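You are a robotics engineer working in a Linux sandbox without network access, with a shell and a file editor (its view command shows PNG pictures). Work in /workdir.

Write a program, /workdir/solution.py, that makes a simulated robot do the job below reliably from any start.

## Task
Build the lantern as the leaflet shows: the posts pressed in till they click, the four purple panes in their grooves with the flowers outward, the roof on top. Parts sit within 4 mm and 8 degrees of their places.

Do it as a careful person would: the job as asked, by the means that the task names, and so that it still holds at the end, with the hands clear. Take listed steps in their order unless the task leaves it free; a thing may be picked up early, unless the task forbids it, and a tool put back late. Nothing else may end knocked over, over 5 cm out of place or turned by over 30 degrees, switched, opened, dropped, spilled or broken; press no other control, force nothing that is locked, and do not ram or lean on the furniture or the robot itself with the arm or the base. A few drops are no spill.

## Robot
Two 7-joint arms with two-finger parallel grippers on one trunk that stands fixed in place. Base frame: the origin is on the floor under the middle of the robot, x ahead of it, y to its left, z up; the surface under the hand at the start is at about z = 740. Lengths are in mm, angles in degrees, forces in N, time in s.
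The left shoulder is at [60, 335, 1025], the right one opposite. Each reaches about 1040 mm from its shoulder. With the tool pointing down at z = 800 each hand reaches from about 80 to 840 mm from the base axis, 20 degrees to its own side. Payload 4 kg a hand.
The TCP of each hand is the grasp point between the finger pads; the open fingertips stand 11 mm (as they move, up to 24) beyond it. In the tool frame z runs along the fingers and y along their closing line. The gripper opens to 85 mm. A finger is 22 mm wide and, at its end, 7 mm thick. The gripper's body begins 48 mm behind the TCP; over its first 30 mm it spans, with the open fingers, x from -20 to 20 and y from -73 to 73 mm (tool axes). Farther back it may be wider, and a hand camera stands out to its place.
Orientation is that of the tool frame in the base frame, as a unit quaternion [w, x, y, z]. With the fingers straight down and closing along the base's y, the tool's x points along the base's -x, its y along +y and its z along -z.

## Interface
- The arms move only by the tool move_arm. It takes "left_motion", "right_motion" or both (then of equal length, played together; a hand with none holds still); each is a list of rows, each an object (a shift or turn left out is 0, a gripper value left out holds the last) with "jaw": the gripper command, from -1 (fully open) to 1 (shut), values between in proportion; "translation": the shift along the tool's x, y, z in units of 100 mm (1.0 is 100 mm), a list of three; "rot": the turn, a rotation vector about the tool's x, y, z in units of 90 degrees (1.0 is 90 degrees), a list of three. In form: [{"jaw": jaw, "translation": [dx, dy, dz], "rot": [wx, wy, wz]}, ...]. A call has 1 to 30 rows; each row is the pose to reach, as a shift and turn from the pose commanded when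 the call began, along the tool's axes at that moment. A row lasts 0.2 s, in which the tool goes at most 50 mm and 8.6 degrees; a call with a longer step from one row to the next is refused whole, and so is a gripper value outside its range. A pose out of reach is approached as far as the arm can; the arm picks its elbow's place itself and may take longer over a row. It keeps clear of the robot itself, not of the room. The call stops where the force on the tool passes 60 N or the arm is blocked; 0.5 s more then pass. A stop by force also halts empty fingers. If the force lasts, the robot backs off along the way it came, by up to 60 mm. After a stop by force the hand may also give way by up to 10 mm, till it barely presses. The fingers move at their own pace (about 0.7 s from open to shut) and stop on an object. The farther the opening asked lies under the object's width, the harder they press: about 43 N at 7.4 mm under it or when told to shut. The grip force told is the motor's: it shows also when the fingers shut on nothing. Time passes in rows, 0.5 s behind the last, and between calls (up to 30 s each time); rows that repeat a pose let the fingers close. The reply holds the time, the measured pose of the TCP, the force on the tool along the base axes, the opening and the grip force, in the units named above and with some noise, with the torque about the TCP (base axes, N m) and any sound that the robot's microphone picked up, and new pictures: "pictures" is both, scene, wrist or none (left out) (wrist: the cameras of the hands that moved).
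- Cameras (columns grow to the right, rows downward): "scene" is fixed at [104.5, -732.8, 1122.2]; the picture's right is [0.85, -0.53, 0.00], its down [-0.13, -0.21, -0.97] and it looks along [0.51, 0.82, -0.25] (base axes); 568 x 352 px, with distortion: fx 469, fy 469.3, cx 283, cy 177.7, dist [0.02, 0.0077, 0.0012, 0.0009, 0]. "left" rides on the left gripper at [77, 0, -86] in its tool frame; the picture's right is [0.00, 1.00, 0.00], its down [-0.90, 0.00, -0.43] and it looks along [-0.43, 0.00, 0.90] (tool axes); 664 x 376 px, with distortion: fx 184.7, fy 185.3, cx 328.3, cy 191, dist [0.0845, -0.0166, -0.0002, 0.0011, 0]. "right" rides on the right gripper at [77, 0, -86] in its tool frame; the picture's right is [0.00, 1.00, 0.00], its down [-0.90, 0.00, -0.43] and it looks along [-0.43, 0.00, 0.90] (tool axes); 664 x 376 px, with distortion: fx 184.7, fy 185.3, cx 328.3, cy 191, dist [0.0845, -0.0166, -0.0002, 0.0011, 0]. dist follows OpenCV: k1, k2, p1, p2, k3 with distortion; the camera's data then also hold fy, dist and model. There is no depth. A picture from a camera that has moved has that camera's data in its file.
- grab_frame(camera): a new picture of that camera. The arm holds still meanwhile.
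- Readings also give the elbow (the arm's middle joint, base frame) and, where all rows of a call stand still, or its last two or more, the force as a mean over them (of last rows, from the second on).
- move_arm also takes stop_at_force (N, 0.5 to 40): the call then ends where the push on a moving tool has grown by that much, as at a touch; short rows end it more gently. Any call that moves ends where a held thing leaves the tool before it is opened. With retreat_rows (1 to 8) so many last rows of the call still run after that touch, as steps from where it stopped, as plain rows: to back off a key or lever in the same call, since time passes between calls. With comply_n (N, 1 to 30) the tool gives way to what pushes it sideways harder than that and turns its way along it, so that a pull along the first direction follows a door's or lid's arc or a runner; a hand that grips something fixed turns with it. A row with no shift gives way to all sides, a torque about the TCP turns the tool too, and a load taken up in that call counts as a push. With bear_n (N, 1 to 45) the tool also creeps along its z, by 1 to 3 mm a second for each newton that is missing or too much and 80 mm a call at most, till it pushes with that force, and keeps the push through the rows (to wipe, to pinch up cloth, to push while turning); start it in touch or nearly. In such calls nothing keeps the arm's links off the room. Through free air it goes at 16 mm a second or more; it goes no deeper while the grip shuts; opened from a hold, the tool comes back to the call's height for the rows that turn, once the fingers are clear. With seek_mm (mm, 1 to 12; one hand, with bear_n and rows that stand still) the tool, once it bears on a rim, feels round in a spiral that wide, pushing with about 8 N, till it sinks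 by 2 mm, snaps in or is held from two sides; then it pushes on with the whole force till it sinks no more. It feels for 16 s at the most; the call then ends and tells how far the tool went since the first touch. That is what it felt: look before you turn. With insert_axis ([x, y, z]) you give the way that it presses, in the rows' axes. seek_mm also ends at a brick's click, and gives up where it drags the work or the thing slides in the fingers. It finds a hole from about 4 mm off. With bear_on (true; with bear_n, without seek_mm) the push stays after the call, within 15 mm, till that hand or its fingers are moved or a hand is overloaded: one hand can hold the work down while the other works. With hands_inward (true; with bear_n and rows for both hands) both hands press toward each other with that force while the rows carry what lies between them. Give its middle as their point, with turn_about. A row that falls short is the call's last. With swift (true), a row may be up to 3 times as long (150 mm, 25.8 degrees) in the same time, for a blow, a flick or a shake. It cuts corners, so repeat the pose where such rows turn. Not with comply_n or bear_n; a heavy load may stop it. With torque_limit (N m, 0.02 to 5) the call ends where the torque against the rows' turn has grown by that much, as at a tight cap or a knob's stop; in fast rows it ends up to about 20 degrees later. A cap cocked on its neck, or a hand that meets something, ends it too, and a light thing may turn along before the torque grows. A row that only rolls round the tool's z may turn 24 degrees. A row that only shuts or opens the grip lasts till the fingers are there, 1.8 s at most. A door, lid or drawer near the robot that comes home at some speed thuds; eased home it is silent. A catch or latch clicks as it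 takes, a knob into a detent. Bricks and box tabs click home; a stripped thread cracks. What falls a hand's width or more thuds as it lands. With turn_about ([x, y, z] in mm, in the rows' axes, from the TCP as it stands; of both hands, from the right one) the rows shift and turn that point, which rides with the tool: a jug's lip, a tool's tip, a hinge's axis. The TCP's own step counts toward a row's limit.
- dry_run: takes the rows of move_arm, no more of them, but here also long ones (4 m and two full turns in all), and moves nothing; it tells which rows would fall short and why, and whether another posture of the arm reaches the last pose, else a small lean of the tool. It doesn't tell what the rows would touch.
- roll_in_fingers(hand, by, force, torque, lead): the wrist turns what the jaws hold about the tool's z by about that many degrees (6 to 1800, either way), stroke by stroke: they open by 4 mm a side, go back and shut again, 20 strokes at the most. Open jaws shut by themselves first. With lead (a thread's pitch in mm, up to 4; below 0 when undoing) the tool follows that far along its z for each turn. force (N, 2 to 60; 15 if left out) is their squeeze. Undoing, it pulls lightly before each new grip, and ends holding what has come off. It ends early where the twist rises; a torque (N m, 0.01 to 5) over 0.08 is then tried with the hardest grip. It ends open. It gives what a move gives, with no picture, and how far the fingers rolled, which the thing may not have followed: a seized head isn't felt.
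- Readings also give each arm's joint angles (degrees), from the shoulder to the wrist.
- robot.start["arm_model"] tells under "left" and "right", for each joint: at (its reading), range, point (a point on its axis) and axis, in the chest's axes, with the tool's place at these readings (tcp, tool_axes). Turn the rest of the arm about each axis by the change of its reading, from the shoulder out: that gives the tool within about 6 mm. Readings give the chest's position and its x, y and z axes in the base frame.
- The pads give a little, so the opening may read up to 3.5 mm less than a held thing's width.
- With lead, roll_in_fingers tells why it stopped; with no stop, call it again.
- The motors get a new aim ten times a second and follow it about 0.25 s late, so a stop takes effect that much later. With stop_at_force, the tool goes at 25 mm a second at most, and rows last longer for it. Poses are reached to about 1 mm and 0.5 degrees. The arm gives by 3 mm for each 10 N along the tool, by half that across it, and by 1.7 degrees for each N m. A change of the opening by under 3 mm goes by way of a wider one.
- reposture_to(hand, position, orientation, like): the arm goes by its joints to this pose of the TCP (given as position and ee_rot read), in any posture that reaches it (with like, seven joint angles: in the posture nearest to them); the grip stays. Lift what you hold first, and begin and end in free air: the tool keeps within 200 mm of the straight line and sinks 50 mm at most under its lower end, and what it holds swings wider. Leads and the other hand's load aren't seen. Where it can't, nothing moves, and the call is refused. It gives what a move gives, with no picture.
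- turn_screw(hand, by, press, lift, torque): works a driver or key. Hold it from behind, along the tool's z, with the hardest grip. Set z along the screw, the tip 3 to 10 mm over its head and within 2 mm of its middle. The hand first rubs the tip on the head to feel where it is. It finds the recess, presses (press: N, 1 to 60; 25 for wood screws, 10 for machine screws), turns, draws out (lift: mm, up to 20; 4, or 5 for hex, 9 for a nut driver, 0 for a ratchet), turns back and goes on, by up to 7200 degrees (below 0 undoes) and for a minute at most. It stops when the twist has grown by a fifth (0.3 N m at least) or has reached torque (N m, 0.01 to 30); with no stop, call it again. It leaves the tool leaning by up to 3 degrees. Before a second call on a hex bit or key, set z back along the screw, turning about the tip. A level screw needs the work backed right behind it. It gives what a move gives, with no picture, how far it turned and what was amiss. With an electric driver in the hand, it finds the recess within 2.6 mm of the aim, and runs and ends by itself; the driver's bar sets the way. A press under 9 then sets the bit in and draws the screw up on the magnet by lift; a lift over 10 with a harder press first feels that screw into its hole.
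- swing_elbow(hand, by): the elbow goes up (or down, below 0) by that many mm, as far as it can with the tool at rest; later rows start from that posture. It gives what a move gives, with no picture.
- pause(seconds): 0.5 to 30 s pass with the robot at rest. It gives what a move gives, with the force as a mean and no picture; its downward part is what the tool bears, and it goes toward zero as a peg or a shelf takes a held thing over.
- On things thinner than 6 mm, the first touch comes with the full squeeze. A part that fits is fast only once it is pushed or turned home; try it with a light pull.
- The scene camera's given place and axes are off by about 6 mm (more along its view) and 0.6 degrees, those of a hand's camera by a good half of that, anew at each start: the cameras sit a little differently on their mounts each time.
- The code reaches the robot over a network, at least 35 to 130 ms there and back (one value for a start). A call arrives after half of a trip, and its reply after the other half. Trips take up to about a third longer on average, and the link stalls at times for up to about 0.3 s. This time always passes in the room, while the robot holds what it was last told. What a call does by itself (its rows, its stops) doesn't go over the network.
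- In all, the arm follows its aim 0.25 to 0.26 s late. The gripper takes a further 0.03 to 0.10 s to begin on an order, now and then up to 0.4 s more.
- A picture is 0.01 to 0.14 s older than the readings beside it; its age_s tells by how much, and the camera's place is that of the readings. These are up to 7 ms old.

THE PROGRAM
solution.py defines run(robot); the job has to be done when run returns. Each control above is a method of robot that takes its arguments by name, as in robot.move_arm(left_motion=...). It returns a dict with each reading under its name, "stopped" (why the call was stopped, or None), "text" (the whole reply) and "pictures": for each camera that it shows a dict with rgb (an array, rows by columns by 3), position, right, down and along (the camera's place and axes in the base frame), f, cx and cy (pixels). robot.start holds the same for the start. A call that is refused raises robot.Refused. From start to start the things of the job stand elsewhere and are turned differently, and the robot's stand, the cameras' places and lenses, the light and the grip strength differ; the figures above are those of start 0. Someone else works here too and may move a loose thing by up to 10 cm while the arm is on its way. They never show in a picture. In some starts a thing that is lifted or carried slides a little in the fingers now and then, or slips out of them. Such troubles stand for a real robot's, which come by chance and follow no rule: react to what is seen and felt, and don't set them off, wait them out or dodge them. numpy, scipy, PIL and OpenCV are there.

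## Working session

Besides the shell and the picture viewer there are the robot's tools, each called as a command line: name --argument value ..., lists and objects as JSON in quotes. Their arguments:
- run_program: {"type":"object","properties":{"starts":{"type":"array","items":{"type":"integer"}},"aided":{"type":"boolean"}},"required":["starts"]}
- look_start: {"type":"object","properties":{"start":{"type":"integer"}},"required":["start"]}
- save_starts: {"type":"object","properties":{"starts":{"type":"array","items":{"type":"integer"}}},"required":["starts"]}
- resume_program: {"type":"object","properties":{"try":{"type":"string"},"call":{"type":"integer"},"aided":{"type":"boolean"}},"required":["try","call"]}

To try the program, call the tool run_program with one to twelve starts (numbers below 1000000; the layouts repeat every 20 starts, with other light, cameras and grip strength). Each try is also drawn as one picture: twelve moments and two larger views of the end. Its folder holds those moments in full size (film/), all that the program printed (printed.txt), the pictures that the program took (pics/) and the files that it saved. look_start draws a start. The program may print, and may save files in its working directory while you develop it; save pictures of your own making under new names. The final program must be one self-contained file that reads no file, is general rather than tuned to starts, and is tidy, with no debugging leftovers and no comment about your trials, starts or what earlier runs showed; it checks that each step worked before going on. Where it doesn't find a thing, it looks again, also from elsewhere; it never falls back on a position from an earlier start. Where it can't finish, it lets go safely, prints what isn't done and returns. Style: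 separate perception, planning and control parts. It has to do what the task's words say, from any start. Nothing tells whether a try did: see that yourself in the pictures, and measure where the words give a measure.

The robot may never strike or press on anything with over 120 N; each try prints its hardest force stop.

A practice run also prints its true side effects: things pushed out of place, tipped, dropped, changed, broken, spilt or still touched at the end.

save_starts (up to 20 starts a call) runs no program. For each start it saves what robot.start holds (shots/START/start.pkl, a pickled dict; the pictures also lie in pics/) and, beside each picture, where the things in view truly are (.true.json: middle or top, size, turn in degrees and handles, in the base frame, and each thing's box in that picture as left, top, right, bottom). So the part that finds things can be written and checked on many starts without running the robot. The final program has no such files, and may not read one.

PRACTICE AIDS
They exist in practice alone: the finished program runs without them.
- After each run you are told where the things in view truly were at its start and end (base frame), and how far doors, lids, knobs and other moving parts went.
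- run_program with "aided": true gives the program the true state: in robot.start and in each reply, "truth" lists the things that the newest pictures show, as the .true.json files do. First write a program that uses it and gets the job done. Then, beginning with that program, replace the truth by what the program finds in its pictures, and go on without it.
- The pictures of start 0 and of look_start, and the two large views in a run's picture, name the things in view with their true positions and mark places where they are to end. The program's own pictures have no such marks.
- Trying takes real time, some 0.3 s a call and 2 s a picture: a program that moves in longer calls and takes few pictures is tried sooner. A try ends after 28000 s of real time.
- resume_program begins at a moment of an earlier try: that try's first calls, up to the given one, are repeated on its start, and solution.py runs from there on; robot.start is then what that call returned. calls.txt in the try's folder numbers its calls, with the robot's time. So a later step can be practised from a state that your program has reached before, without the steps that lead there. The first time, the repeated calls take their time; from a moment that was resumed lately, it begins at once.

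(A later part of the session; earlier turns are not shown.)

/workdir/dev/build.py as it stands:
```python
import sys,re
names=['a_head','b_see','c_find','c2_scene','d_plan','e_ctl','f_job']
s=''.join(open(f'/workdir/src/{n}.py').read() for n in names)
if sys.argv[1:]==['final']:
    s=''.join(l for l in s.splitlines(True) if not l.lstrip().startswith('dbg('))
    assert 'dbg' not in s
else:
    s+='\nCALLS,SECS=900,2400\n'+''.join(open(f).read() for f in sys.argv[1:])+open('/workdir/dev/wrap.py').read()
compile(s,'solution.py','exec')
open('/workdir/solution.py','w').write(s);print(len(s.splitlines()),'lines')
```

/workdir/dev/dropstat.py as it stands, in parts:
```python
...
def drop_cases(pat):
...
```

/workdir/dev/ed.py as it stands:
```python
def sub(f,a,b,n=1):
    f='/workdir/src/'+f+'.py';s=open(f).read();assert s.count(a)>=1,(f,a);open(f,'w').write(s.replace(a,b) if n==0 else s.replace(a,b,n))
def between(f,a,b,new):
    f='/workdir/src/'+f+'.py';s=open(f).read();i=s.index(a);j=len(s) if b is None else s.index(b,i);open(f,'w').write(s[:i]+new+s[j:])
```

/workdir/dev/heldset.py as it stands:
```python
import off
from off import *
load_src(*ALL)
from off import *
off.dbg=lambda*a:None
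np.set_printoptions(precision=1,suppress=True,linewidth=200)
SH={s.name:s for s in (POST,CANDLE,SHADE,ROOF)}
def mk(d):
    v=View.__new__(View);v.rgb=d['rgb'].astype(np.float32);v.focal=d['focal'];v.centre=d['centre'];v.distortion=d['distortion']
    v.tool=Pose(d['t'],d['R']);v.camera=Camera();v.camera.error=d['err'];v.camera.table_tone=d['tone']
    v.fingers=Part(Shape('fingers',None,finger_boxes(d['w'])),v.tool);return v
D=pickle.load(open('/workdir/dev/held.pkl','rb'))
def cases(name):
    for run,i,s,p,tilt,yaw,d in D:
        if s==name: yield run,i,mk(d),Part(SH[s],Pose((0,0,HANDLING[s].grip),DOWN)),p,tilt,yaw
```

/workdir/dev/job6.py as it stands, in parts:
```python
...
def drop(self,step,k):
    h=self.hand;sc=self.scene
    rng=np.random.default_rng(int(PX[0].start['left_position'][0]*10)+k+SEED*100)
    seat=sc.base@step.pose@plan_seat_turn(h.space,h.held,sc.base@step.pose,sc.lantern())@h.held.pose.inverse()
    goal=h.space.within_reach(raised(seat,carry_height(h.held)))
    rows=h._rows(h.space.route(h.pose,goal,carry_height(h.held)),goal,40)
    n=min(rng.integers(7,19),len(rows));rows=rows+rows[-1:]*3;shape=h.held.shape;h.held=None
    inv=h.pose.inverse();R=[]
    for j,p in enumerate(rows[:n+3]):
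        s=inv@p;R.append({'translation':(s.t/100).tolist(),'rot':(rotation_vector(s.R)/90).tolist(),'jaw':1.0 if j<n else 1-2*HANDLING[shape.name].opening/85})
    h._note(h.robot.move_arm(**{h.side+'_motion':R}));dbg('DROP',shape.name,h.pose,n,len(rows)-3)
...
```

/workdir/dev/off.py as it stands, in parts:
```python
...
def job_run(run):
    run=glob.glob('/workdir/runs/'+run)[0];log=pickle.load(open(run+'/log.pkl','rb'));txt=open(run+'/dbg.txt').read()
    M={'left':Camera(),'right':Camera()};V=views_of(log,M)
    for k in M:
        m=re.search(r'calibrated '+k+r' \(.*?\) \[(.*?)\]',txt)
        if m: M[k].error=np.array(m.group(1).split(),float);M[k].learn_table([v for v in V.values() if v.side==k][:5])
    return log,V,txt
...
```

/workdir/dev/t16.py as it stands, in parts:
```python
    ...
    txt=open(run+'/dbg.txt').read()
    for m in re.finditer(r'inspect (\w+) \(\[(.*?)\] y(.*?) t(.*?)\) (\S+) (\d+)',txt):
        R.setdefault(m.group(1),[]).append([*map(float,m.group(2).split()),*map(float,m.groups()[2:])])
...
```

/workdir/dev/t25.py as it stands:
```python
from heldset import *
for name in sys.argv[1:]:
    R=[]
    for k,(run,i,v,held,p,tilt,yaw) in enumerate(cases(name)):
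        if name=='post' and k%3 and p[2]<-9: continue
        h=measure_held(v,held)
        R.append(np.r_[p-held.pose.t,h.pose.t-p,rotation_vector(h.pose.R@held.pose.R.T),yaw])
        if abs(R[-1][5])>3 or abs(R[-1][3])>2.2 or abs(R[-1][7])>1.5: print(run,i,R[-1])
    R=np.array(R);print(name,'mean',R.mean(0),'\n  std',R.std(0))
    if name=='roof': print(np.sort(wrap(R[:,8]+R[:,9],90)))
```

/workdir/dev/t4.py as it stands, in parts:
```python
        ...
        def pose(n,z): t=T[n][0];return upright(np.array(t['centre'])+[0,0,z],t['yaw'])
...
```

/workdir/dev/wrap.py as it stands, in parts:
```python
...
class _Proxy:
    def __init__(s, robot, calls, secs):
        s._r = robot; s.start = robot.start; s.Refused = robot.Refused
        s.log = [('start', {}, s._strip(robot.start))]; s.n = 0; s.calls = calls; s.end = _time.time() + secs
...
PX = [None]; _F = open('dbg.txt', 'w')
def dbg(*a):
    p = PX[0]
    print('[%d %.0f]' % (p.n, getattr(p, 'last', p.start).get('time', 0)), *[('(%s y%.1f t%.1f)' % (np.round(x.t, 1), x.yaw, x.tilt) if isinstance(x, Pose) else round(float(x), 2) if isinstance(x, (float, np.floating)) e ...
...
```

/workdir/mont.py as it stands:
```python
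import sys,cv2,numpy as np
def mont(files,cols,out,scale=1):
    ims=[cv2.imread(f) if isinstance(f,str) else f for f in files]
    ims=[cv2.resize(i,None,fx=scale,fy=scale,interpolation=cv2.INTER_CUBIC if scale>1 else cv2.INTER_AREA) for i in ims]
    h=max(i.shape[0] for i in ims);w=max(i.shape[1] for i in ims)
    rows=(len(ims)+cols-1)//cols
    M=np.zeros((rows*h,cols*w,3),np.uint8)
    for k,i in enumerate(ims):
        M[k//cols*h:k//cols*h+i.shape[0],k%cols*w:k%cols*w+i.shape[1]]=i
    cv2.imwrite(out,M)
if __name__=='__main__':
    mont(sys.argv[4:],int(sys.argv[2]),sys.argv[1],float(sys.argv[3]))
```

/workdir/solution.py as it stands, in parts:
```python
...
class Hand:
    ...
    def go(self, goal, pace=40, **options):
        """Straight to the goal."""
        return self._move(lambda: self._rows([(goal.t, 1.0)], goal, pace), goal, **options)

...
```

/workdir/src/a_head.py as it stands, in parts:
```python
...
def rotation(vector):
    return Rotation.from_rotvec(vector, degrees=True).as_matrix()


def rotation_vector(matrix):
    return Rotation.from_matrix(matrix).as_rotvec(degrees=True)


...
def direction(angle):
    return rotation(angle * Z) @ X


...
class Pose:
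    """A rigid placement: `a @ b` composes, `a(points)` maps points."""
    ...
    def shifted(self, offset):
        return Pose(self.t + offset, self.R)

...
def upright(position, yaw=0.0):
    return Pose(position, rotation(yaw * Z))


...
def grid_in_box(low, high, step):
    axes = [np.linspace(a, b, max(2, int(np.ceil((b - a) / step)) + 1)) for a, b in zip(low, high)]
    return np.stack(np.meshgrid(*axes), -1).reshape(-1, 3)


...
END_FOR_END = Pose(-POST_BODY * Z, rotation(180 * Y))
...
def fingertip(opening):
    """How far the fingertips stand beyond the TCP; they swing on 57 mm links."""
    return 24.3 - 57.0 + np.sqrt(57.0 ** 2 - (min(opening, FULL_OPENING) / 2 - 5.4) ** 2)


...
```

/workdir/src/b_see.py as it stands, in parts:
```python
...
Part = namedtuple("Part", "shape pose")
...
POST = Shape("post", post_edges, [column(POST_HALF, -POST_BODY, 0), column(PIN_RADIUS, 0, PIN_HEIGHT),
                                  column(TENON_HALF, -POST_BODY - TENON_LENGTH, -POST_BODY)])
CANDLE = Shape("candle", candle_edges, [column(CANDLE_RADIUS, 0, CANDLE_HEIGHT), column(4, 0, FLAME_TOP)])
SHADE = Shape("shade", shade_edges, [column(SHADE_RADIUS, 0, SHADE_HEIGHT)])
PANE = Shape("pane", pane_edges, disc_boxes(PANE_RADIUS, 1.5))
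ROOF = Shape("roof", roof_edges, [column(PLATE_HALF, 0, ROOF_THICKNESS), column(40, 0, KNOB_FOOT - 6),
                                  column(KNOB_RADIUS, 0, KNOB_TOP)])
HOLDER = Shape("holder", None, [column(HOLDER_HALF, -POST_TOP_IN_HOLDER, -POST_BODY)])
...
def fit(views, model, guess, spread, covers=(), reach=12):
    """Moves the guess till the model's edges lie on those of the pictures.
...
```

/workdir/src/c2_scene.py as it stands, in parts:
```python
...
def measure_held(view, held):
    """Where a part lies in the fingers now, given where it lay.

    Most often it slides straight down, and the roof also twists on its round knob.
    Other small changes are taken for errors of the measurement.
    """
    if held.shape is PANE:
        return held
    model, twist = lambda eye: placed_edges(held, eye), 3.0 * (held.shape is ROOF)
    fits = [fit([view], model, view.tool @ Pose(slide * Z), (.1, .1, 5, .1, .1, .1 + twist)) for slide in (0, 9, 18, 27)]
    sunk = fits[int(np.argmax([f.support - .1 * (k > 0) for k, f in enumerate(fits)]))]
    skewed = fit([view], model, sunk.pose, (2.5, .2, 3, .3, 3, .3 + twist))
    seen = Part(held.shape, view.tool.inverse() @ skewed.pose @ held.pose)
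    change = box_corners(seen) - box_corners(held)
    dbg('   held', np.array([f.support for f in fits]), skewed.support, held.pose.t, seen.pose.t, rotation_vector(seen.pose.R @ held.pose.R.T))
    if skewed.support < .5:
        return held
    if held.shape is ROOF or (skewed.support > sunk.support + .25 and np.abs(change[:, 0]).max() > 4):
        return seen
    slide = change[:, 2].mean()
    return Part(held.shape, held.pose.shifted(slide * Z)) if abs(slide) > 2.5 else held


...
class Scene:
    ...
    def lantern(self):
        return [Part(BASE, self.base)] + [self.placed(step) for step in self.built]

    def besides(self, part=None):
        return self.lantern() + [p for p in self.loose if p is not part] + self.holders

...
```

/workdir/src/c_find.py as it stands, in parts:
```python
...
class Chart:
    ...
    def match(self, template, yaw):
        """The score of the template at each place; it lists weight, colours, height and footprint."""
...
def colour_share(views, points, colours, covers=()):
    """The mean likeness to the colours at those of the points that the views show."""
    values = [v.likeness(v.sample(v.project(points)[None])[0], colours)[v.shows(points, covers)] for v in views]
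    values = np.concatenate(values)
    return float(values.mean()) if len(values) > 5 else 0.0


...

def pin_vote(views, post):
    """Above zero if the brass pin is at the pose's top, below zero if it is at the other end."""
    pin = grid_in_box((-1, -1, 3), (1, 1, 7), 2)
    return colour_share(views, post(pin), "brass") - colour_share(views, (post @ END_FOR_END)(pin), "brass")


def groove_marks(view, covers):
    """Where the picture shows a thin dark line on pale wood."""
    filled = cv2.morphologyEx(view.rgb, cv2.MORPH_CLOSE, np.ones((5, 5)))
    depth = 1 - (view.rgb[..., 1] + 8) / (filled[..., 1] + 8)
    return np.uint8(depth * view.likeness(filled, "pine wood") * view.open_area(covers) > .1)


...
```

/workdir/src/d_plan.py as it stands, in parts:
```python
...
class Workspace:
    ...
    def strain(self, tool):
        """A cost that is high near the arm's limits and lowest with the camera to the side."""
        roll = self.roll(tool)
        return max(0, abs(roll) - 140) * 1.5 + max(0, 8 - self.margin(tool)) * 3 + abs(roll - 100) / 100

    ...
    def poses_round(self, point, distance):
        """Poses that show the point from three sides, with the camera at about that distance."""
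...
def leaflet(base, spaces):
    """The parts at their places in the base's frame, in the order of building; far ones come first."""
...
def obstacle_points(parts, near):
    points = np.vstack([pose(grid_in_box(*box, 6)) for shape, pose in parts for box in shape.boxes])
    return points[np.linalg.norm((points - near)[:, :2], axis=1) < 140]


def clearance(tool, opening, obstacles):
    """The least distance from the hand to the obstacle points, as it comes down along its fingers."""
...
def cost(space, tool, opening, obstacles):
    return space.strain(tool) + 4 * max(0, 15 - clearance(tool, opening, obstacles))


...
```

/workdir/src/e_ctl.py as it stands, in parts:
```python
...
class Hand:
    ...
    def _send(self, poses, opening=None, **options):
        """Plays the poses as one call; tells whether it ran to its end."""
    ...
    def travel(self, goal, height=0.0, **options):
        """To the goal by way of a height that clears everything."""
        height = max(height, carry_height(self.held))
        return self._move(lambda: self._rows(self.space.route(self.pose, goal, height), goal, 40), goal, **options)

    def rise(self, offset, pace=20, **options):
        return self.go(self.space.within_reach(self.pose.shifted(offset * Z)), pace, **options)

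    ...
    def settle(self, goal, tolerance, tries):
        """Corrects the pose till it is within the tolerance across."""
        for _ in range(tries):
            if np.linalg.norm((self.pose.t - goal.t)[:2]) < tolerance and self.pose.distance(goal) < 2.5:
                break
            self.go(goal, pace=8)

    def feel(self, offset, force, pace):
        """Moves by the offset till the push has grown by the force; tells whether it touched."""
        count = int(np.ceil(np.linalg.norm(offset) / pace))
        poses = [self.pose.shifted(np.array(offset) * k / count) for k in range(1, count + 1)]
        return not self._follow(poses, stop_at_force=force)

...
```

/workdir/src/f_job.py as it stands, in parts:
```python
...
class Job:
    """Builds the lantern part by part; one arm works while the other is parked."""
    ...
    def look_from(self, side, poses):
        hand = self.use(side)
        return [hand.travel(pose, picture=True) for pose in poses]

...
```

```bash
cd /workdir/dev; cat > e1.py <<'EOF'
from ed import *
between('c_find','def pin_vote','def groove_marks','''def pin_share(views, post):
    return colour_share(views, post(grid_in_box((-1, -1, 3), (1, 1, 7), 2)), "brass")


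def pin_vote(views, post):
    """Above zero if the brass pin is at the pose's top, below zero if it is at the other end."""
    return pin_share(views, post) - pin_share(views, post @ END_FOR_END)


''')
sub('c2_scene','''    sunk = fits[int(np.argmax([f.support - .1 * (k > 0) for k, f in enumerate(fits)]))]
''','''    pin = lambda f: pin_share([view], f.pose @ held.pose) if held.shape is POST else 0
    sunk = max(fits, key=lambda f: f.support + .3 * pin(f) + .1 * (f is fits[0]))
''')
EOF
python3 e1.py; timeout 500 python3 t25.py post | tail -9
cat > mkstate.py <<'EOF'
"""Embeds the job's state at each LOOKED call of the given runs, for resumed tries."""
from dropstat import *
S={}
def pp(s):
    m=re.match(r'\(\[(.*?)\] y(.*?) t',s);return [*map(float,m.group(1).split()),float(m.group(2))]
for pat in sys.argv[1:]:
  for name,m,shape,pos,k,tot,vs,T,new,txt in drop_cases(pat):
    log,V,_=job_run(name);cams={v.side:v.camera for v in V.values()}
    lines=[l for l in txt.splitlines() if l.startswith('[') and int(l[1:].split()[0])<=m]
    base=pp([l for l in lines if ' track ' in l][-1].split('track ')[1])
    stock={l.split()[3]:[pp(x) for x in re.findall(r'\(\[.*?\) ?',l)] for l in lines if '] stock' in l}
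    drops=[l.split()[3] for l in lines if 'DROP' in l]
    S[log[m][2]['time'],round(log[m][2]['left_position'][0])]=dict(name=f'{name}:{m}',err={k:c.error.tolist() for k,c in cams.items()},tone={k:np.round(c.table_tone,3).tolist() for k,c in cams.items()},base=base,stock=stock,drops=drops,at=pos.tolist(),side=vs[0].side)
open('state.py','w').write('\nSTATE='+repr(S)+'\n');print(len(S))
EOF
python3 mkstate.py '018_*'; python3 -c "
exec(open('state.py').read());print(list(STATE.items())[0])"
cat > resume.py <<'EOF'

def restore(self):
    st=PX[0].start;s=min(STATE.items(),key=lambda kv:abs(kv[0][0]-st['time'])+abs(kv[0][1]-st['left_position'][0]))[1]
    dbg('case',s['name']);sc=self.scene
    for k,h in self.hands.items(): h.camera.error=np.array(s['err'][k]);h.camera.table_tone=np.array(s['tone'][k])
    sc.base=upright(s['base'][:3],s['base'][3]);steps=leaflet(sc.base,self.spaces)
    n=6 if s['drops'][0]=='pane' else 4
    sc.built=steps[:n];self.to_do=[p.shape for p in steps[n:]]
    for shape in (POST,CANDLE,SHADE,PANE,ROOF):
        poses=[upright(p[:3],p[3]) for p in s['stock'][shape.name]]
        if shape is POST: sc.holders=[Part(HOLDER,p) for p in poses]
        elif shape in self.to_do: sc.loose+=[Part(shape,p) for p in poses[s['drops'].count(shape.name):]]
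    self.hand=self.hands[s['side']]
    return s,steps[n:]
def truth(reply,name): return [t for t in reply.get('truth') or [] if name in t['name']]
EOF
cat > xp1.py <<'EOF'

def _build(self):
    s,steps=restore(self);h=self.hand;sc=self.scene
    t=min(truth(PX[0].start,'purple pane'),key=lambda t:t['centre'][2] if t['centre'][2]>700 else 999);dbg(t)
    c=np.array(t['centre'])
    views=self.look_from(h.side,h.space.poses_round(c,230))
    f=fit(views,PANE.edges,Pose(c,rotation(90*X)),(2,2,2,8,.01,8),sc.lantern());pane=f.pose;dbg(pane,pane.R[:,1],f.support)
    obst=obstacle_points(sc.besides(),c);obst=obst[obst[:,2]>c[2]+15]
    lean=25;tip=fingertip(53)
    def grip(a,sg):
        n=pane.R[:,1];r=rotation(a*n)@pane.R[:,0];y=sg*r
        R=np.column_stack([np.cross(y,-n),y,-n])@rotation(lean*Y)
        corner=np.array([11,0,tip]) if (R@[11,0,0])@n<0 else np.array([-11,0,tip])
        return Pose(pane.t+33.75*r-R@corner,R)
    for lean in (25,-25):
        g=grip(0,1)
        if g.R[:,0]@pane.R[:,1]>0: break
    g=min((grip(a,sg) for a in range(0,360,15) for sg in (1,-1)),key=lambda g:cost(h.space,g,62,obst)+abs(g.R[2,1])*20)
    dbg('grip',g,clearance(g,62,obst),h.space.strain(g))
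    h.travel(g.shifted(40*Z),opening=60.5,picture=True)
    h.settle(g.shifted(12*Z),.5,4);h.go(g.shifted(12*Z),picture=True);dbg(h.pose.t-g.t,h.opening)
    touched=h.feel(-17*Z,2,1);dbg('felt',touched,h.pose.t-g.t,h.force)
    for w in (56,50):
        h._send([h.pose]*3,w,pictures='both');dbg('shut',h.opening,h.reply[h.side+'_gripper_force'],h.force,h.pose.t-g.t,[t['centre'] for t in truth(h.reply,'purple pane')])
    h.rise(15,4,picture=True);dbg('up',h.opening,[(t['centre'],t['tilt']) for t in truth(h.reply,'purple pane')])
    h.rise(150,20,picture=True);dbg('up',h.opening,[(t['centre'],t['tilt']) for t in truth(h.reply,'purple pane')])
    h._send([h.pose]*20,pictures='both');dbg('up',h.opening,[(t['centre'],t['tilt']) for t in truth(h.reply,'purple pane')])
Job.build=_build;Job.finish=lambda s:None
EOF
python3 build.py state.py resume.py xp1.py
```

```text
014_start64 86 [ 1.4 -0.3 -0.6 -1.4  0.3  3.7  0.   0.   0.  -0.3]
015_start62 74 [ 1.  -0.4 -0.5 -1.   0.4  3.6  0.   0.   0.   0.1]
015_start63 86 [-0.3  0.   9.5  0.3 -0.  -4.9  0.   0.   0.  -0.1]
015_start68 54 [ 1.1  0.1  0.7 -1.1 -0.1  3.5  0.   0.   0.  -0.1]
015_start76 74 [ 0.7  0.   3.  -0.7 -0.   5.5  0.   0.   0.  -0.1]
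015_start77 38 [ 0.  -0.3  3.4 -0.   0.3 -3.4  0.   0.   0.  -0.4]
015_start77 40 [-0.  -0.1  3.8  0.   0.1 -3.8  0.   0.   0.   0.1]
post mean [ 0.5  0.1  1.2 -0.5 -0.1 -0.1  0.   0.   0.  -0. ] 
  std [0.6 0.3 1.7 0.6 0.3 1.7 0.  0.  0.  0.4]
44
((349.9, 339), {'name': '018_start0:135', 'err': {'left': [0.27, 2.0, -3.74, -0.11, -0.0, -0.21], 'right': [3.64, 1.81, 2.52, -0.46, 0.28, -0.26]}, 'tone': {'left': [0.24500000476837158, -0.34700000286102295, 5.0289998054504395], 'right': [0.20900000631809235, -0.3230000138282776, 5.215000152587891]}, 'base': [541.9, 12.7, 758.0, 41.3], 'stock': {'post': [[405.0, 297.2, 884.9, -6.5], [414.0, 371.7, 884.8, -5.8], [479.5, 288.3, 884.7, -6.3], [488.4, 362.8, 884.6, -5.5]], 'candle': [[381.4, 109.8, 739.1, -0.0]], 'shade': [[612.3, 491.5, 746.5, 0.0]], 'roof': [[643.2, 266.6, 747.9, 84.8]], 'pane': [[433.5, -230.0, 810.8, 82.4], [499.5, -269.0, 811.2, 82.3], [573.3, -248.5, 811.6, 82.5], [637.7, -287.2, 812.7, 82.5]]}, 'drops': ['pane'], 'at': [498.1, -110.3, 1023.9], 'side': 'right'})
1846 lines
```

resume_program --try "018_start10" --call 132 --aided true

```text
start 10: the program crashed; ended at 352 s after 0 calls; force stops 0; side effects: none; picture: runs/019_start10/film.png
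truly, at the start (base frame, mm): lantern base middle [635.0, 72.0, 751.0], turned -148.0 degrees; battery candle middle [457.0, 496.0, 768.0], turned -90.0 degrees; amber shade middle [602.0, 242.0, 778.0], turned 114.0 degrees; purple pane middle [505.0, -273.0, 812.0], turned -93.0 degrees; purple pane middle [573.0, -306.0, 812.0], turned -93.0 degrees; purple pane middle [644.0, -280.0, 812.0], turned -93.0 degrees; purple pane middle [713.0, -313.0, 812.0], turned -93.0 degrees; lantern roof middle [719.0, 418.0, 771.0], turned 53.0 degrees; grooved post middle [463.0, 376.0, 821.0], turned -101.0 degrees; grooved post middle [449.0, 302.0, 821.0], turned -101.0 degrees; grooved post middle [537.0, 361.0, 821.0], turned -101.0 degrees; grooved post middle [522.0, 288.0, 821.0], turned -101.0 degrees; pane board middle [617.0, -331.0, 754.0], turned -93.0 degrees; post board middle [585.0, 372.0, 750.0], turned -101.0 degrees
truly, at the end (base frame, mm): lantern base middle [531.0, 36.0, 751.0], turned -149.0 degrees; battery candle middle [531.0, 35.0, 778.0], turned -149.0 degrees; amber shade middle [531.0, 35.0, 788.0], turned 56.0 degrees; purple pane middle [469.0, -134.0, 741.0], turned -161.0 degrees; purple pane middle [573.0, -306.0, 812.0], turned -93.0 degrees; purple pane middle [645.0, -280.0, 812.0], turned -93.0 degrees; purple pane middle [713.0, -313.0, 812.0], turned -93.0 degrees; lantern roof middle [719.0, 418.0, 771.0], turned 53.0 degrees; grooved post middle [509.0, -53.0, 818.0], turned -149.0 degrees; grooved post middle [619.0, 14.0, 818.0], turned -149.0 degrees; grooved post middle [442.0, 58.0, 818.0], turned -149.0 degrees; grooved post middle [553.0, 124.0, 818.0], turned -149.0 degrees; pane board middle [617.0, -331.0, 754.0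], turned -93.0 degrees; post board middle [585.0, 372.0, 750.0], turned -101.0 degrees
Traceback (most recent call last):
  File "solution.py", line 1842, in run
    try: _run(p)
         ~~~~^^^
  File "solution.py", line 1756, in run
    stage()
    ~~~~~^^
  File "solution.py", line 1784, in _build
    s,steps=restore(self);h=self.hand;sc=self.scene
            ~~~~~~~^^^^^^
  File "solution.py", line 1770, in restore
    dbg('case',s['name']);sc=self.scene
    ~~~^^^^^^^^^^^^^^^^^^
  File "solution.py", line 1838, in dbg
    print('[%d %.0f]' % (p.n, getattr(p, 'last', p.start).get('time', 0)), *[('(%s y%.1f t%.1f)' % (np.round(x.t, 1), x.yaw, x.tilt) if isinstance(x, Pose) else round(float(x), 2) if isinstance(x, (float, np.floating)) else x) for x in a], file=_F, flush=True)
                              ^^^^^^^^^^^^^^^^^^^^^^^^^^^^^^^
AttributeError: 'function' object has no attribute 'get'

Traceback (most recent call last):
  File "solution.py", line 1846, in run
    dbg('calls', p.n, 'wall', round(_time.time() - t), 'cpu', round(_time.process_time()))
    ~~~^^^^^^^^^^^^^^^^^^^^^^^^^^^^^^^^^^^^^^^^^^^^^^^^^^^^^^^^^^^^^^^^^^^^^^^^^^^^^^^^^^^
  File "solution.py", line 1838, in dbg
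    print('[%d %.0f]' % (p.n, getattr(p, 'last', p.start).get('time', 0)), *[('(%s y%.1f t%.1f)' % (np.round(x.t, 1), x.yaw, x.tilt) if isinstance(x, Pose) else round(float(x), 2) if isinstance(x, (float, np.floating)) else x) for x in a], file=_F, flush=True)
                              ^^^^^^^^^^^^^^^^^^^^^^^^^^^^^^^
AttributeError: 'function' object has no attribute 'get'
```

```bash
cd /workdir/dev; sed -i 's/s._r = robot; s.start = robot.start;/s._r = robot; s.last = s.start = robot.start;/' wrap.py; python3 build.py state.py resume.py xp1.py
```

```text
1846 lines
```

resume_program --try "018_start10" --call 132 --aided true

```text
start 10: the program ran to its end; ended at 398 s after 17 calls; force stops 0; side effects: none; picture: runs/020_start10/film.png
truly, at the start (base frame, mm): lantern base middle [635.0, 72.0, 751.0], turned -148.0 degrees; battery candle middle [457.0, 496.0, 768.0], turned -90.0 degrees; amber shade middle [602.0, 242.0, 778.0], turned 114.0 degrees; purple pane middle [505.0, -273.0, 812.0], turned -93.0 degrees; purple pane middle [573.0, -306.0, 812.0], turned -93.0 degrees; purple pane middle [644.0, -280.0, 812.0], turned -93.0 degrees; purple pane middle [713.0, -313.0, 812.0], turned -93.0 degrees; lantern roof middle [719.0, 418.0, 771.0], turned 53.0 degrees; grooved post middle [463.0, 376.0, 821.0], turned -101.0 degrees; grooved post middle [449.0, 302.0, 821.0], turned -101.0 degrees; grooved post middle [537.0, 361.0, 821.0], turned -101.0 degrees; grooved post middle [522.0, 288.0, 821.0], turned -101.0 degrees; pane board middle [617.0, -331.0, 754.0], turned -93.0 degrees; post board middle [585.0, 372.0, 750.0], turned -101.0 degrees
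truly, at the end (base frame, mm): lantern base middle [531.0, 36.0, 751.0], turned -149.0 degrees; battery candle middle [531.0, 35.0, 778.0], turned -149.0 degrees; amber shade middle [531.0, 35.0, 788.0], turned 56.0 degrees; purple pane middle [467.0, -134.0, 741.0], turned -161.0 degrees; purple pane middle [573.0, -306.0, 812.0], turned -93.0 degrees; purple pane middle [645.0, -280.0, 812.0], turned -93.0 degrees; purple pane middle [713.0, -313.0, 812.0], turned -93.0 degrees; lantern roof middle [719.0, 418.0, 771.0], turned 53.0 degrees; grooved post middle [509.0, -53.0, 818.0], turned -149.0 degrees; grooved post middle [619.0, 14.0, 818.0], turned -149.0 degrees; grooved post middle [442.0, 58.0, 818.0], turned -149.0 degrees; grooved post middle [553.0, 124.0, 818.0], turned -149.0 degrees; pane board middle [617.0, -331.0, 754.0], turned -93.0 degrees; post board middle [585.0, 372.0, 750.0], turned -101.0 degrees
Not done; not yet in the lantern: pane, pane, pane, pane, roof.
```

```bash
cd /workdir; R=$(ls -d runs/* | tail -1); echo $R; cat $R/dbg.txt | cut -c1-300; ls $R/pics | grep png
```

```text
runs/020_start10
[0 352] case 018_start10:132
[0 352] {'name': 'purple pane', 'centre': [469.0, -134.0, 741.0], 'size': [120.0, 120.0, 1.0], 'yaw': -161.0, 'tilt': 180, 'foot_top_z': [740.0, 741.0]}
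[4 369] ([ 469.  -133.3  740.1] y-0.0 t89.9) [0.01 0.   1.  ] 0.96
[4 369] grip ([ 436.3 -140.6  763.6] y104.6 t154.9) 51.28 0.04
[11 382] [-0.34 -0.78 12.14] 60.8
[12 386]   >> stopped in row 15 (right hand): TOUCH
[12 386] felt True [-0.74 -0.18 -1.46] [0.5 0.5 0.6]
[13 387] shut 56.5 1.3 [ 1.16 -0.07  1.8 ] [-0.14 -0.48 -0.66] [[469.0, -134.0, 741.0], [573.0, -306.0, 812.0], [645.0, -280.0, 812.0], [713.0, -313.0, 812.0]]
[14 389] shut 50.8 1.6 [ 1.89 -0.07  3.73] [ 0.26 -0.08 -0.06] [[469.0, -133.0, 741.0], [573.0, -306.0, 812.0], [645.0, -280.0, 812.0], [713.0, -313.0, 812.0]]
[15 390] up 50.6 [([467.0, -134.0, 741.0], 180), ([573.0, -306.0, 812.0], 90), ([645.0, -280.0, 812.0], 90), ([713.0, -313.0, 812.0], 90)]
[16 393] up 50.6 [([467.0, -134.0, 741.0], 180), ([573.0, -306.0, 812.0], 90), ([645.0, -280.0, 812.0], 90), ([713.0, -313.0, 812.0], 90)]
[17 398] up 50.6 [([467.0, -134.0, 741.0], 180), ([573.0, -306.0, 812.0], 90), ([645.0, -280.0, 812.0], 90), ([713.0, -313.0, 812.0], 90)]
[17 398] calls 17 wall 52 cpu 1
166_right.png
168_right.png
169_right.png
170_right.png
173_right.png
178_right.png
180_right.png
180_scene.png
181_right.png
181_scene.png
182_right.png
183_right.png
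184_right.png
184_scene.png
```

```bash
cd /workdir; P=runs/020_start10/pics; python3 mont.py v/a.png 2 1 $P/173_right.png $P/178_right.png $P/180_right.png $P/181_right.png $P/182_right.png $P/181_scene.png
```

```text
(no output)
```

View /workdir/v/a.png

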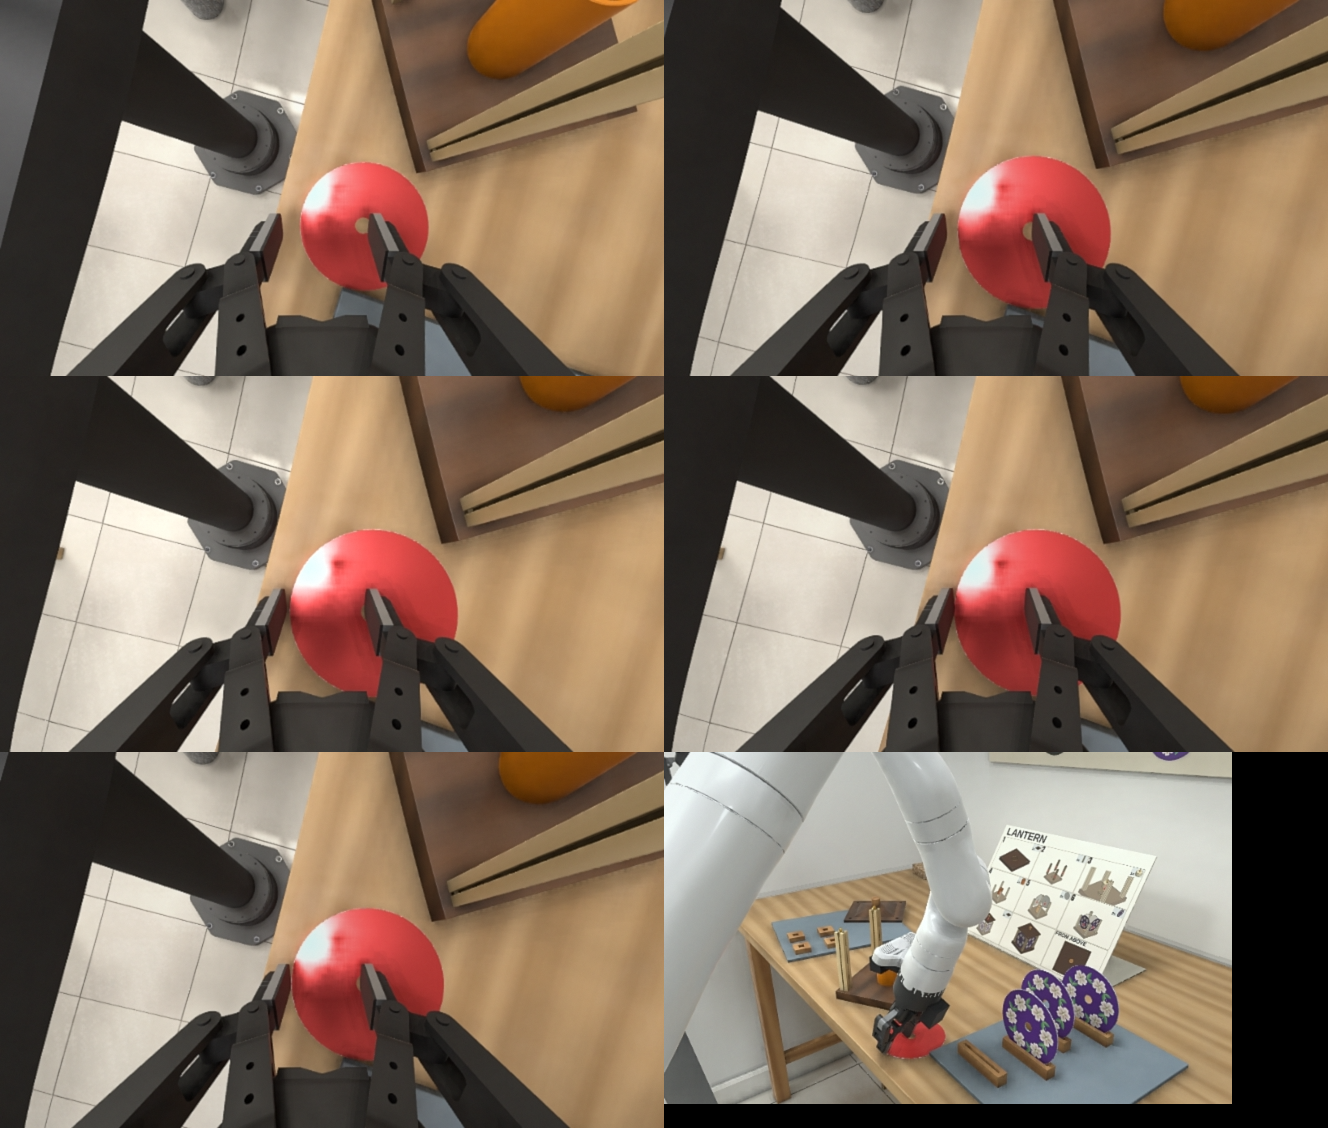

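```bash
cd /workdir/dev; sed -i 's/touched=h.feel(-17\*Z,2,1)/touched=h.feel(-17*Z,1.5,1)/' xp1.py; python3 build.py state.py resume.py xp1.py
```

```text
1846 lines
```

resume_program --try "018_start0" --call 135 --aided true

```text
start 0: the program ran to its end; ended at 395 s after 16 calls; force stops 0; side effects: lantern pane0 is still touched; picture: runs/021_start0/film.png
truly, at the start (base frame, mm): lantern base middle [542.0, 14.0, 751.0], turned -49.0 degrees; battery candle middle [382.0, 110.0, 760.0], turned -68.0 degrees; amber shade middle [611.0, 491.0, 778.0], turned 146.0 degrees; purple pane middle [434.0, -230.0, 812.0], turned -98.0 degrees; purple pane middle [500.0, -269.0, 812.0], turned -98.0 degrees; purple pane middle [573.0, -249.0, 812.0], turned -98.0 degrees; purple pane middle [638.0, -288.0, 812.0], turned -98.0 degrees; lantern roof middle [643.0, 267.0, 771.0], turned -5.0 degrees; grooved post middle [414.0, 372.0, 821.0], turned -97.0 degrees; grooved post middle [405.0, 297.0, 821.0], turned -97.0 degrees; grooved post middle [489.0, 363.0, 821.0], turned -97.0 degrees; grooved post middle [480.0, 288.0, 821.0], turned -97.0 degrees; pane board middle [542.0, -297.0, 754.0], turned -98.0 degrees; post board middle [536.0, 377.0, 750.0], turned -97.0 degrees; lantern leaflet middle [870.0, -34.0, 873.0], turned -85.0 degrees
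truly, at the end (base frame, mm): lantern base middle [542.0, 12.0, 751.0], turned -49.0 degrees; battery candle middle [541.0, 13.0, 778.0], turned -75.0 degrees; amber shade middle [542.0, 12.0, 788.0], turned 97.0 degrees; purple pane middle [449.0, -81.0, 913.0], turned -43.0 degrees; purple pane middle [500.0, -269.0, 812.0], turned -98.0 degrees; purple pane middle [573.0, -249.0, 812.0], turned -98.0 degrees; purple pane middle [638.0, -288.0, 812.0], turned -98.0 degrees; lantern roof middle [643.0, 267.0, 771.0], turned -5.0 degrees; grooved post middle [536.0, -79.0, 818.0], turned -139.0 degrees; grooved post middle [633.0, 7.0, 818.0], turned -139.0 degrees; grooved post middle [451.0, 18.0, 818.0], turned -138.0 degrees; grooved post middle [547.0, 103.0, 818.0], turned -139.0 degrees; pane board middle [542.0, -297.0, 754.0], turned -98.0 degrees; post board middle [536.0, 377.0, 750.0], turned -97.0 degrees
Not done; not yet in the lantern: pane, pane, pane, pane, roof.
```

```bash
cd /workdir; R=$(ls -d runs/* | tail -1); echo $R; cat $R/dbg.txt | cut -c1-300; python3 mont.py v/a.png 2 1 $(ls $R/pics/*right.png | tail -7 | head -6)
```

```text
runs/021_start0
[0 350] case 018_start0:135
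[0 350] {'name': 'purple pane', 'centre': [448.0, -81.0, 750.0], 'size': [120.0, 120.0, 1.0], 'yaw': -43.0, 'tilt': 9, 'foot_top_z': [739.0, 761.0]}
[4 367] ([448.7 -80.4 748.6] y-0.2 t94.6) [-0.09 -0.08  0.99] 0.94
[4 367] grip ([418.2 -64.1 770.4] y61.1 t148.4) 24.92 0.66
[10 379] [ 0.07 -0.01 12.04] 60.7
[11 383]   >> stopped in row 18 (right hand): TOUCH
[11 383] felt True [-0.93 -0.41 -3.46] [-0.3 -0.8  0.8]
[12 384] shut 55.9 0.7 [ 0.15 -0.65  1.89] [-1.03 -0.61 -2.86] [[448.0, -80.0, 750.0], [500.0, -269.0, 812.0], [573.0, -249.0, 812.0], [638.0, -288.0, 812.0]]
[13 386] shut 52.5 12.4 [-0.33 -1.59  3.91] [-1.03 -1.11 -2.06] [[448.0, -80.0, 750.0], [500.0, -269.0, 812.0], [573.0, -249.0, 812.0], [638.0, -288.0, 812.0]]
[14 388] up 52.5 [([449.0, -79.0, 763.0], 8), ([500.0, -269.0, 812.0], 90), ([573.0, -249.0, 812.0], 90), ([638.0, -288.0, 812.0], 90)]
[15 390] up 52.5 [([449.0, -81.0, 913.0], 8), ([500.0, -269.0, 812.0], 90), ([573.0, -249.0, 812.0], 90), ([638.0, -288.0, 812.0], 90)]
[16 395] up 52.5 [([449.0, -81.0, 913.0], 8), ([500.0, -269.0, 812.0], 90), ([573.0, -249.0, 812.0], 90), ([638.0, -288.0, 812.0], 90)]
[16 395] calls 16 wall 42 cpu 1
```

View /workdir/v/a.png

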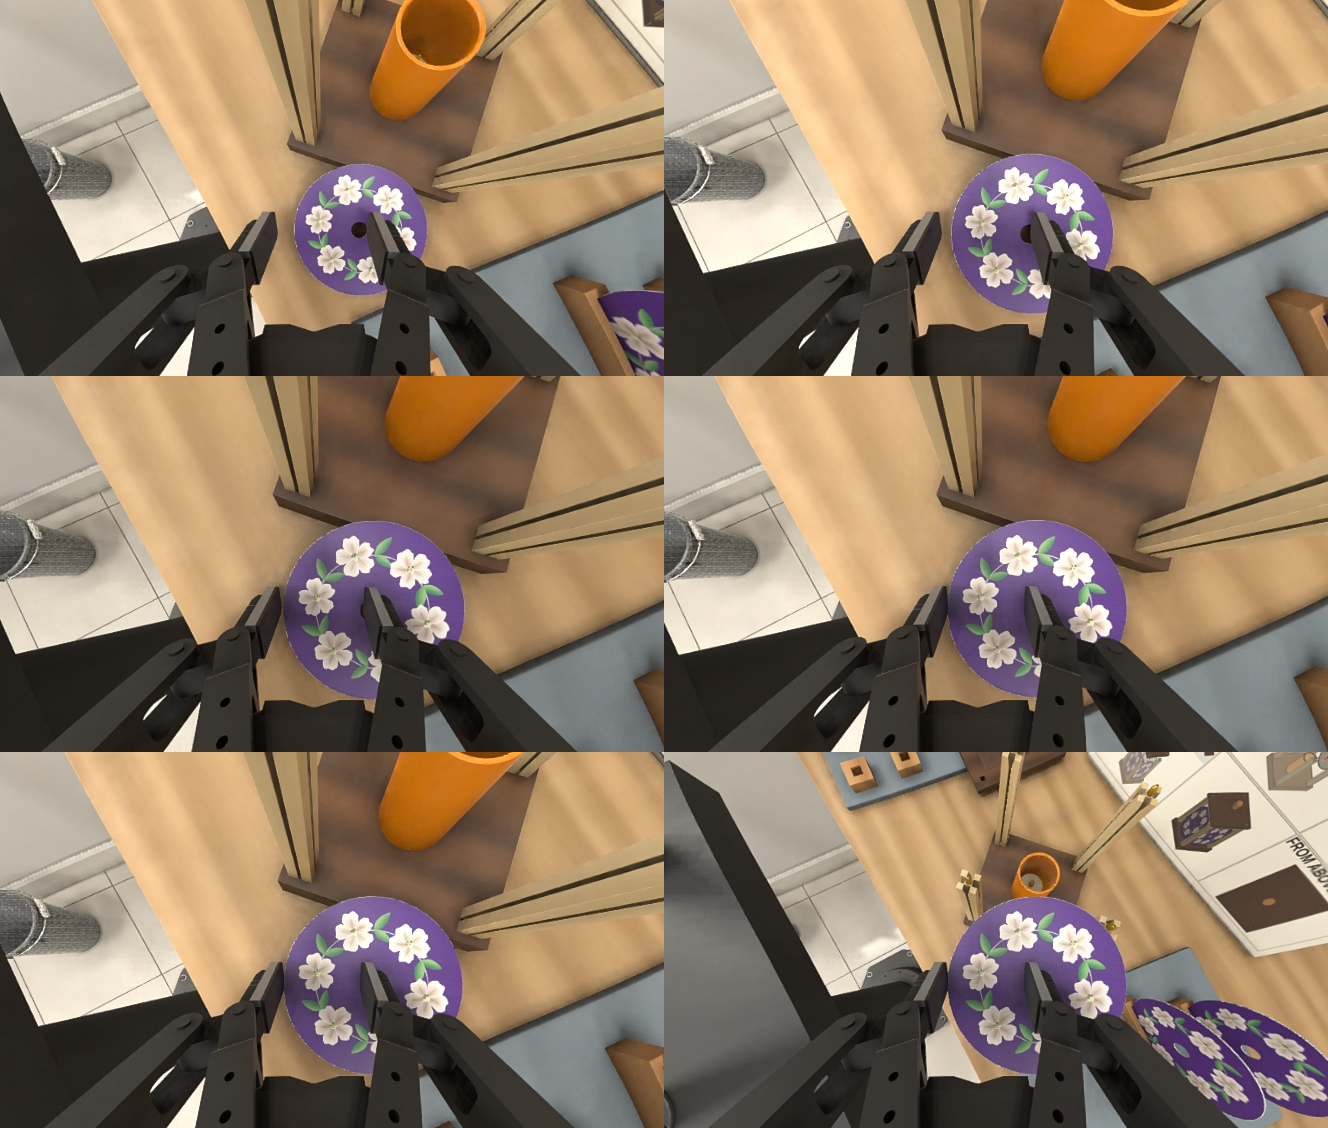

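```bash
cd /workdir/dev; cat > xp1.py <<'EOF'

def _build(self):
    s,steps=restore(self);h=self.hand;sc=self.scene
    t=min(truth(PX[0].start,'purple pane'),key=lambda t:t['centre'][2] if t['centre'][2]>700 else 999);dbg(t)
    c=np.array(t['centre']);c[2]=740.6
    pane=Pose(c,rotation(90*X))
    obst=obstacle_points(sc.besides(),c);obst=obst[obst[:,2]>c[2]+15]
    tip=fingertip(53)
    def grip(a,sg,lean,roll=0):
        n=Z;r=direction(a);y=sg*r
        R=np.column_stack([np.cross(y,-n),y,-n])@rotation(lean*Y)@rotation(roll*sg*X)
        corner=np.array([11,0,tip]) if (R@[11,0,0])@n<0 else np.array([-11,0,tip])
        return Pose(pane.t+33.75*r-R@corner,R)
    sign=1 if grip(0,1,25).R[2,0]>0 else -1
    a,sg=min(((a,sg) for a in range(0,360,15) for sg in (1,-1)),key=lambda k:cost(h.space,grip(*k,sign*35),62,obst))
    h.travel(grip(a,sg,sign*25).shifted(40*Z),opening=60.5)
    P=lambda:[(t['centre'],t['tilt']) for t in truth(h.reply,'purple pane') if t['centre'][2]<800]
    for lean,force,ws,roll in ((25,5,(56,50),0),(25,2,(50,),0),(40,3,(56,50),0),(12,3,(56,50),0),(25,10,(45,),0),(25,3,(56,50),1.5),(25,3,(56,50),-1.5)):
        v=h.go(grip(a,sg,sign*lean).shifted(25*Z),opening=60.5,picture=True)
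        f=fit([v],PANE.edges,pane,(4,.01,4,.01,.01,.01),sc.lantern());pane=f.pose;dbg('---',lean,force,ws,roll,pane,f.support,P())
        g=grip(a,sg,sign*lean,roll)
        h.settle(g.shifted(6*Z),.4,4);h.go(g.shifted(6*Z));dbg(h.pose.t-g.t,h.opening,rotation_vector(g.R.T@h.pose.R))
        touched=h.feel(-14*Z,force,.8);dbg('felt',touched,h.pose.t-g.t,h.force)
        for w in ws:
            h._send([h.pose]*3,w,pictures='wrist');dbg('shut',h.opening,h.reply[h.side+'_gripper_force'],h.force,h.pose.t-g.t,P())
        h.rise(10,3,picture=True);dbg('up',h.opening,P())
        if h.opening>51.5:
            h.feel(-14*Z,2,1);h._send([h.pose]*3,60.5)
Job.build=_build;Job.finish=lambda s:None
EOF
python3 build.py state.py resume.py xp1.py
```

```text
1847 lines
```

resume_program --try "018_start10" --call 132 --aided true

```text
start 10: the program ran to its end; ended at 385 s after 19 calls; force stops 0; side effects: none; picture: runs/022_start10/film.png
truly, at the start (base frame, mm): lantern base middle [635.0, 72.0, 751.0], turned -148.0 degrees; battery candle middle [457.0, 496.0, 768.0], turned -90.0 degrees; amber shade middle [602.0, 242.0, 778.0], turned 114.0 degrees; purple pane middle [505.0, -273.0, 812.0], turned -93.0 degrees; purple pane middle [573.0, -306.0, 812.0], turned -93.0 degrees; purple pane middle [644.0, -280.0, 812.0], turned -93.0 degrees; purple pane middle [713.0, -313.0, 812.0], turned -93.0 degrees; lantern roof middle [719.0, 418.0, 771.0], turned 53.0 degrees; grooved post middle [463.0, 376.0, 821.0], turned -101.0 degrees; grooved post middle [449.0, 302.0, 821.0], turned -101.0 degrees; grooved post middle [537.0, 361.0, 821.0], turned -101.0 degrees; grooved post middle [522.0, 288.0, 821.0], turned -101.0 degrees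; pane board middle [617.0, -331.0, 754.0], turned -93.0 degrees; post board middle [585.0, 372.0, 750.0], turned -101.0 degrees
truly, at the end (base frame, mm): lantern base middle [531.0, 36.0, 751.0], turned -149.0 degrees; amber shade middle [531.0, 35.0, 788.0], turned 56.0 degrees; purple pane middle [467.0, -134.0, 741.0], turned -160.0 degrees; purple pane middle [573.0, -306.0, 812.0], turned -93.0 degrees; purple pane middle [645.0, -280.0, 812.0], turned -93.0 degrees; purple pane middle [713.0, -313.0, 812.0], turned -93.0 degrees; lantern roof middle [719.0, 418.0, 771.0], turned 53.0 degrees; grooved post middle [509.0, -53.0, 818.0], turned -149.0 degrees; grooved post middle [619.0, 14.0, 818.0], turned -149.0 degrees; grooved post middle [442.0, 58.0, 818.0], turned -149.0 degrees; grooved post middle [553.0, 124.0, 818.0], turned -149.0 degrees; pane board middle [617.0, -331.0, 754.0], turned -93.0 degrees; lantern leaflet middle [928.0, -37.0, 873.0], turned -91.0 degrees; post board middle [585.0, 372.0, 750.0], turned -101.0 degrees
Stopped: the right hand touched something.
Not done; not yet in the lantern: pane, pane, pane, pane, roof.
```

```bash
cd /workdir; R=$(ls -d runs/* | tail -1); echo $R; cat $R/dbg.txt | grep -v ">>" | cut -c1-200
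```

```text
runs/022_start10
[0 352] case 018_start10:132
[0 352] {'name': 'purple pane', 'centre': [469.0, -134.0, 741.0], 'size': [120.0, 120.0, 1.0], 'yaw': -161.0, 'tilt': 180, 'foot_top_z': [740.0, 741.0]}
[3 360] --- 25 5 (56, 50) 0 ([ 468.6 -134.1  740.6] y0.0 t90.0) 0.67 [([469.0, -134.0, 741.0], 180)]
[8 366] [0.42 1.36 6.3 ] 60.8 [ 0.01  0.04 -0.06]
[9 369] felt True [-0.18  0.26 -2.1 ] [ 0.6 -0.5  1.6]
[10 371] shut 56.7 0.5 [-0.48 -0.63  2.4 ] [ 0.02  0.46 -1.2 ] [([469.0, -134.0, 741.0], 180)]
[11 372] shut 51.2 2.3 [-0.38 -0.87  4.76] [ 0.42  0.46 -0.2 ] [([469.0, -134.0, 741.0], 180)]
[12 374] up 50.2 [([468.0, -134.0, 741.0], 180)]
[13 375] --- 25 2 (50,) 0 ([ 467.6 -133.8  740.6] y0.0 t90.0) 0.63 [([468.0, -134.0, 741.0], 180)]
[16 379] [ 0.09 -0.4   7.2 ] 60.7 [-0.15  0.29  0.14]
[17 382] felt True [ 0.39 -0.4  -1.9 ] [0.4 0.  0.2]
[18 383] shut 51.5 2.8 [-0.71 -0.76  3.44] [ 0.19 -0.7  -0.4 ] [([468.0, -134.0, 741.0], 180)]
[19 385] calls 19 wall 29 cpu 1
```

```bash
cd /workdir/dev; grep ">>" ../runs/022_start10/dbg.txt | tail -2; python3 - <<'EOF'
s=open('xp1.py').read()
s=s.replace("((25,5,(56,50),0),(25,2,(50,),0),(40,3,(56,50),0),(12,3,(56,50),0),(25,10,(45,),0),(25,3,(56,50),1.5),(25,3,(56,50),-1.5))","((25,3,(52,48),0),(25,3,(44,),0),(40,3,(52,48),0),(12,3,(52,48),0),(25,12,(48,),0),(25,3,(52,48),1.5),(25,3,(52,48),-1.5))")
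s=s.replace("h.rise(10,3,picture=True);","h._send([h.pose.shifted(k*2*Z) for k in range(1,6)]);h._send([h.pose]*2,pictures='wrist');")
s=s.replace("if h.opening>51.5:","if h.reply[h.side+'_gripper_force']>5:")
open('xp1.py','w').write(s)
EOF
python3 build.py state.py resume.py xp1.py
```

```text
[17 382]   >> stopped in row 14 (right hand): TOUCH
[19 385]   >> stopped in row 5 (right hand): the held thing left the tool
1847 lines
```

resume_program --try "018_start10" --call 132 --aided true

```text
start 10: the program ran to its end; ended at 459 s after 71 calls; force stops 0; side effects: none; picture: runs/023_start10/film.png
truly, at the start (base frame, mm): lantern base middle [635.0, 72.0, 751.0], turned -148.0 degrees; battery candle middle [457.0, 496.0, 768.0], turned -90.0 degrees; amber shade middle [602.0, 242.0, 778.0], turned 114.0 degrees; purple pane middle [505.0, -273.0, 812.0], turned -93.0 degrees; purple pane middle [573.0, -306.0, 812.0], turned -93.0 degrees; purple pane middle [644.0, -280.0, 812.0], turned -93.0 degrees; purple pane middle [713.0, -313.0, 812.0], turned -93.0 degrees; lantern roof middle [719.0, 418.0, 771.0], turned 53.0 degrees; grooved post middle [463.0, 376.0, 821.0], turned -101.0 degrees; grooved post middle [449.0, 302.0, 821.0], turned -101.0 degrees; grooved post middle [537.0, 361.0, 821.0], turned -101.0 degrees; grooved post middle [522.0, 288.0, 821.0], turned -101.0 degrees; pane board middle [617.0, -331.0, 754.0], turned -93.0 degrees; post board middle [585.0, 372.0, 750.0], turned -101.0 degrees
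truly, at the end (base frame, mm): lantern base middle [531.0, 36.0, 751.0], turned -149.0 degrees; amber shade middle [531.0, 35.0, 788.0], turned 56.0 degrees; purple pane middle [463.0, -134.0, 741.0], turned -160.0 degrees; purple pane middle [573.0, -306.0, 812.0], turned -93.0 degrees; purple pane middle [645.0, -280.0, 812.0], turned -93.0 degrees; purple pane middle [713.0, -313.0, 812.0], turned -93.0 degrees; lantern roof middle [719.0, 418.0, 771.0], turned 53.0 degrees; grooved post middle [509.0, -53.0, 818.0], turned -149.0 degrees; grooved post middle [619.0, 14.0, 818.0], turned -149.0 degrees; grooved post middle [442.0, 58.0, 818.0], turned -149.0 degrees; grooved post middle [553.0, 124.0, 818.0], turned -149.0 degrees; pane board middle [617.0, -331.0, 754.0], turned -93.0 degrees; post board middle [585.0, 372.0, 750.0], turned -101.0 degrees; lantern leaflet middle [928.0, -37.0, 873.0], turned -91.0 degrees
Not done; not yet in the lantern: pane, pane, pane, pane, roof.
```

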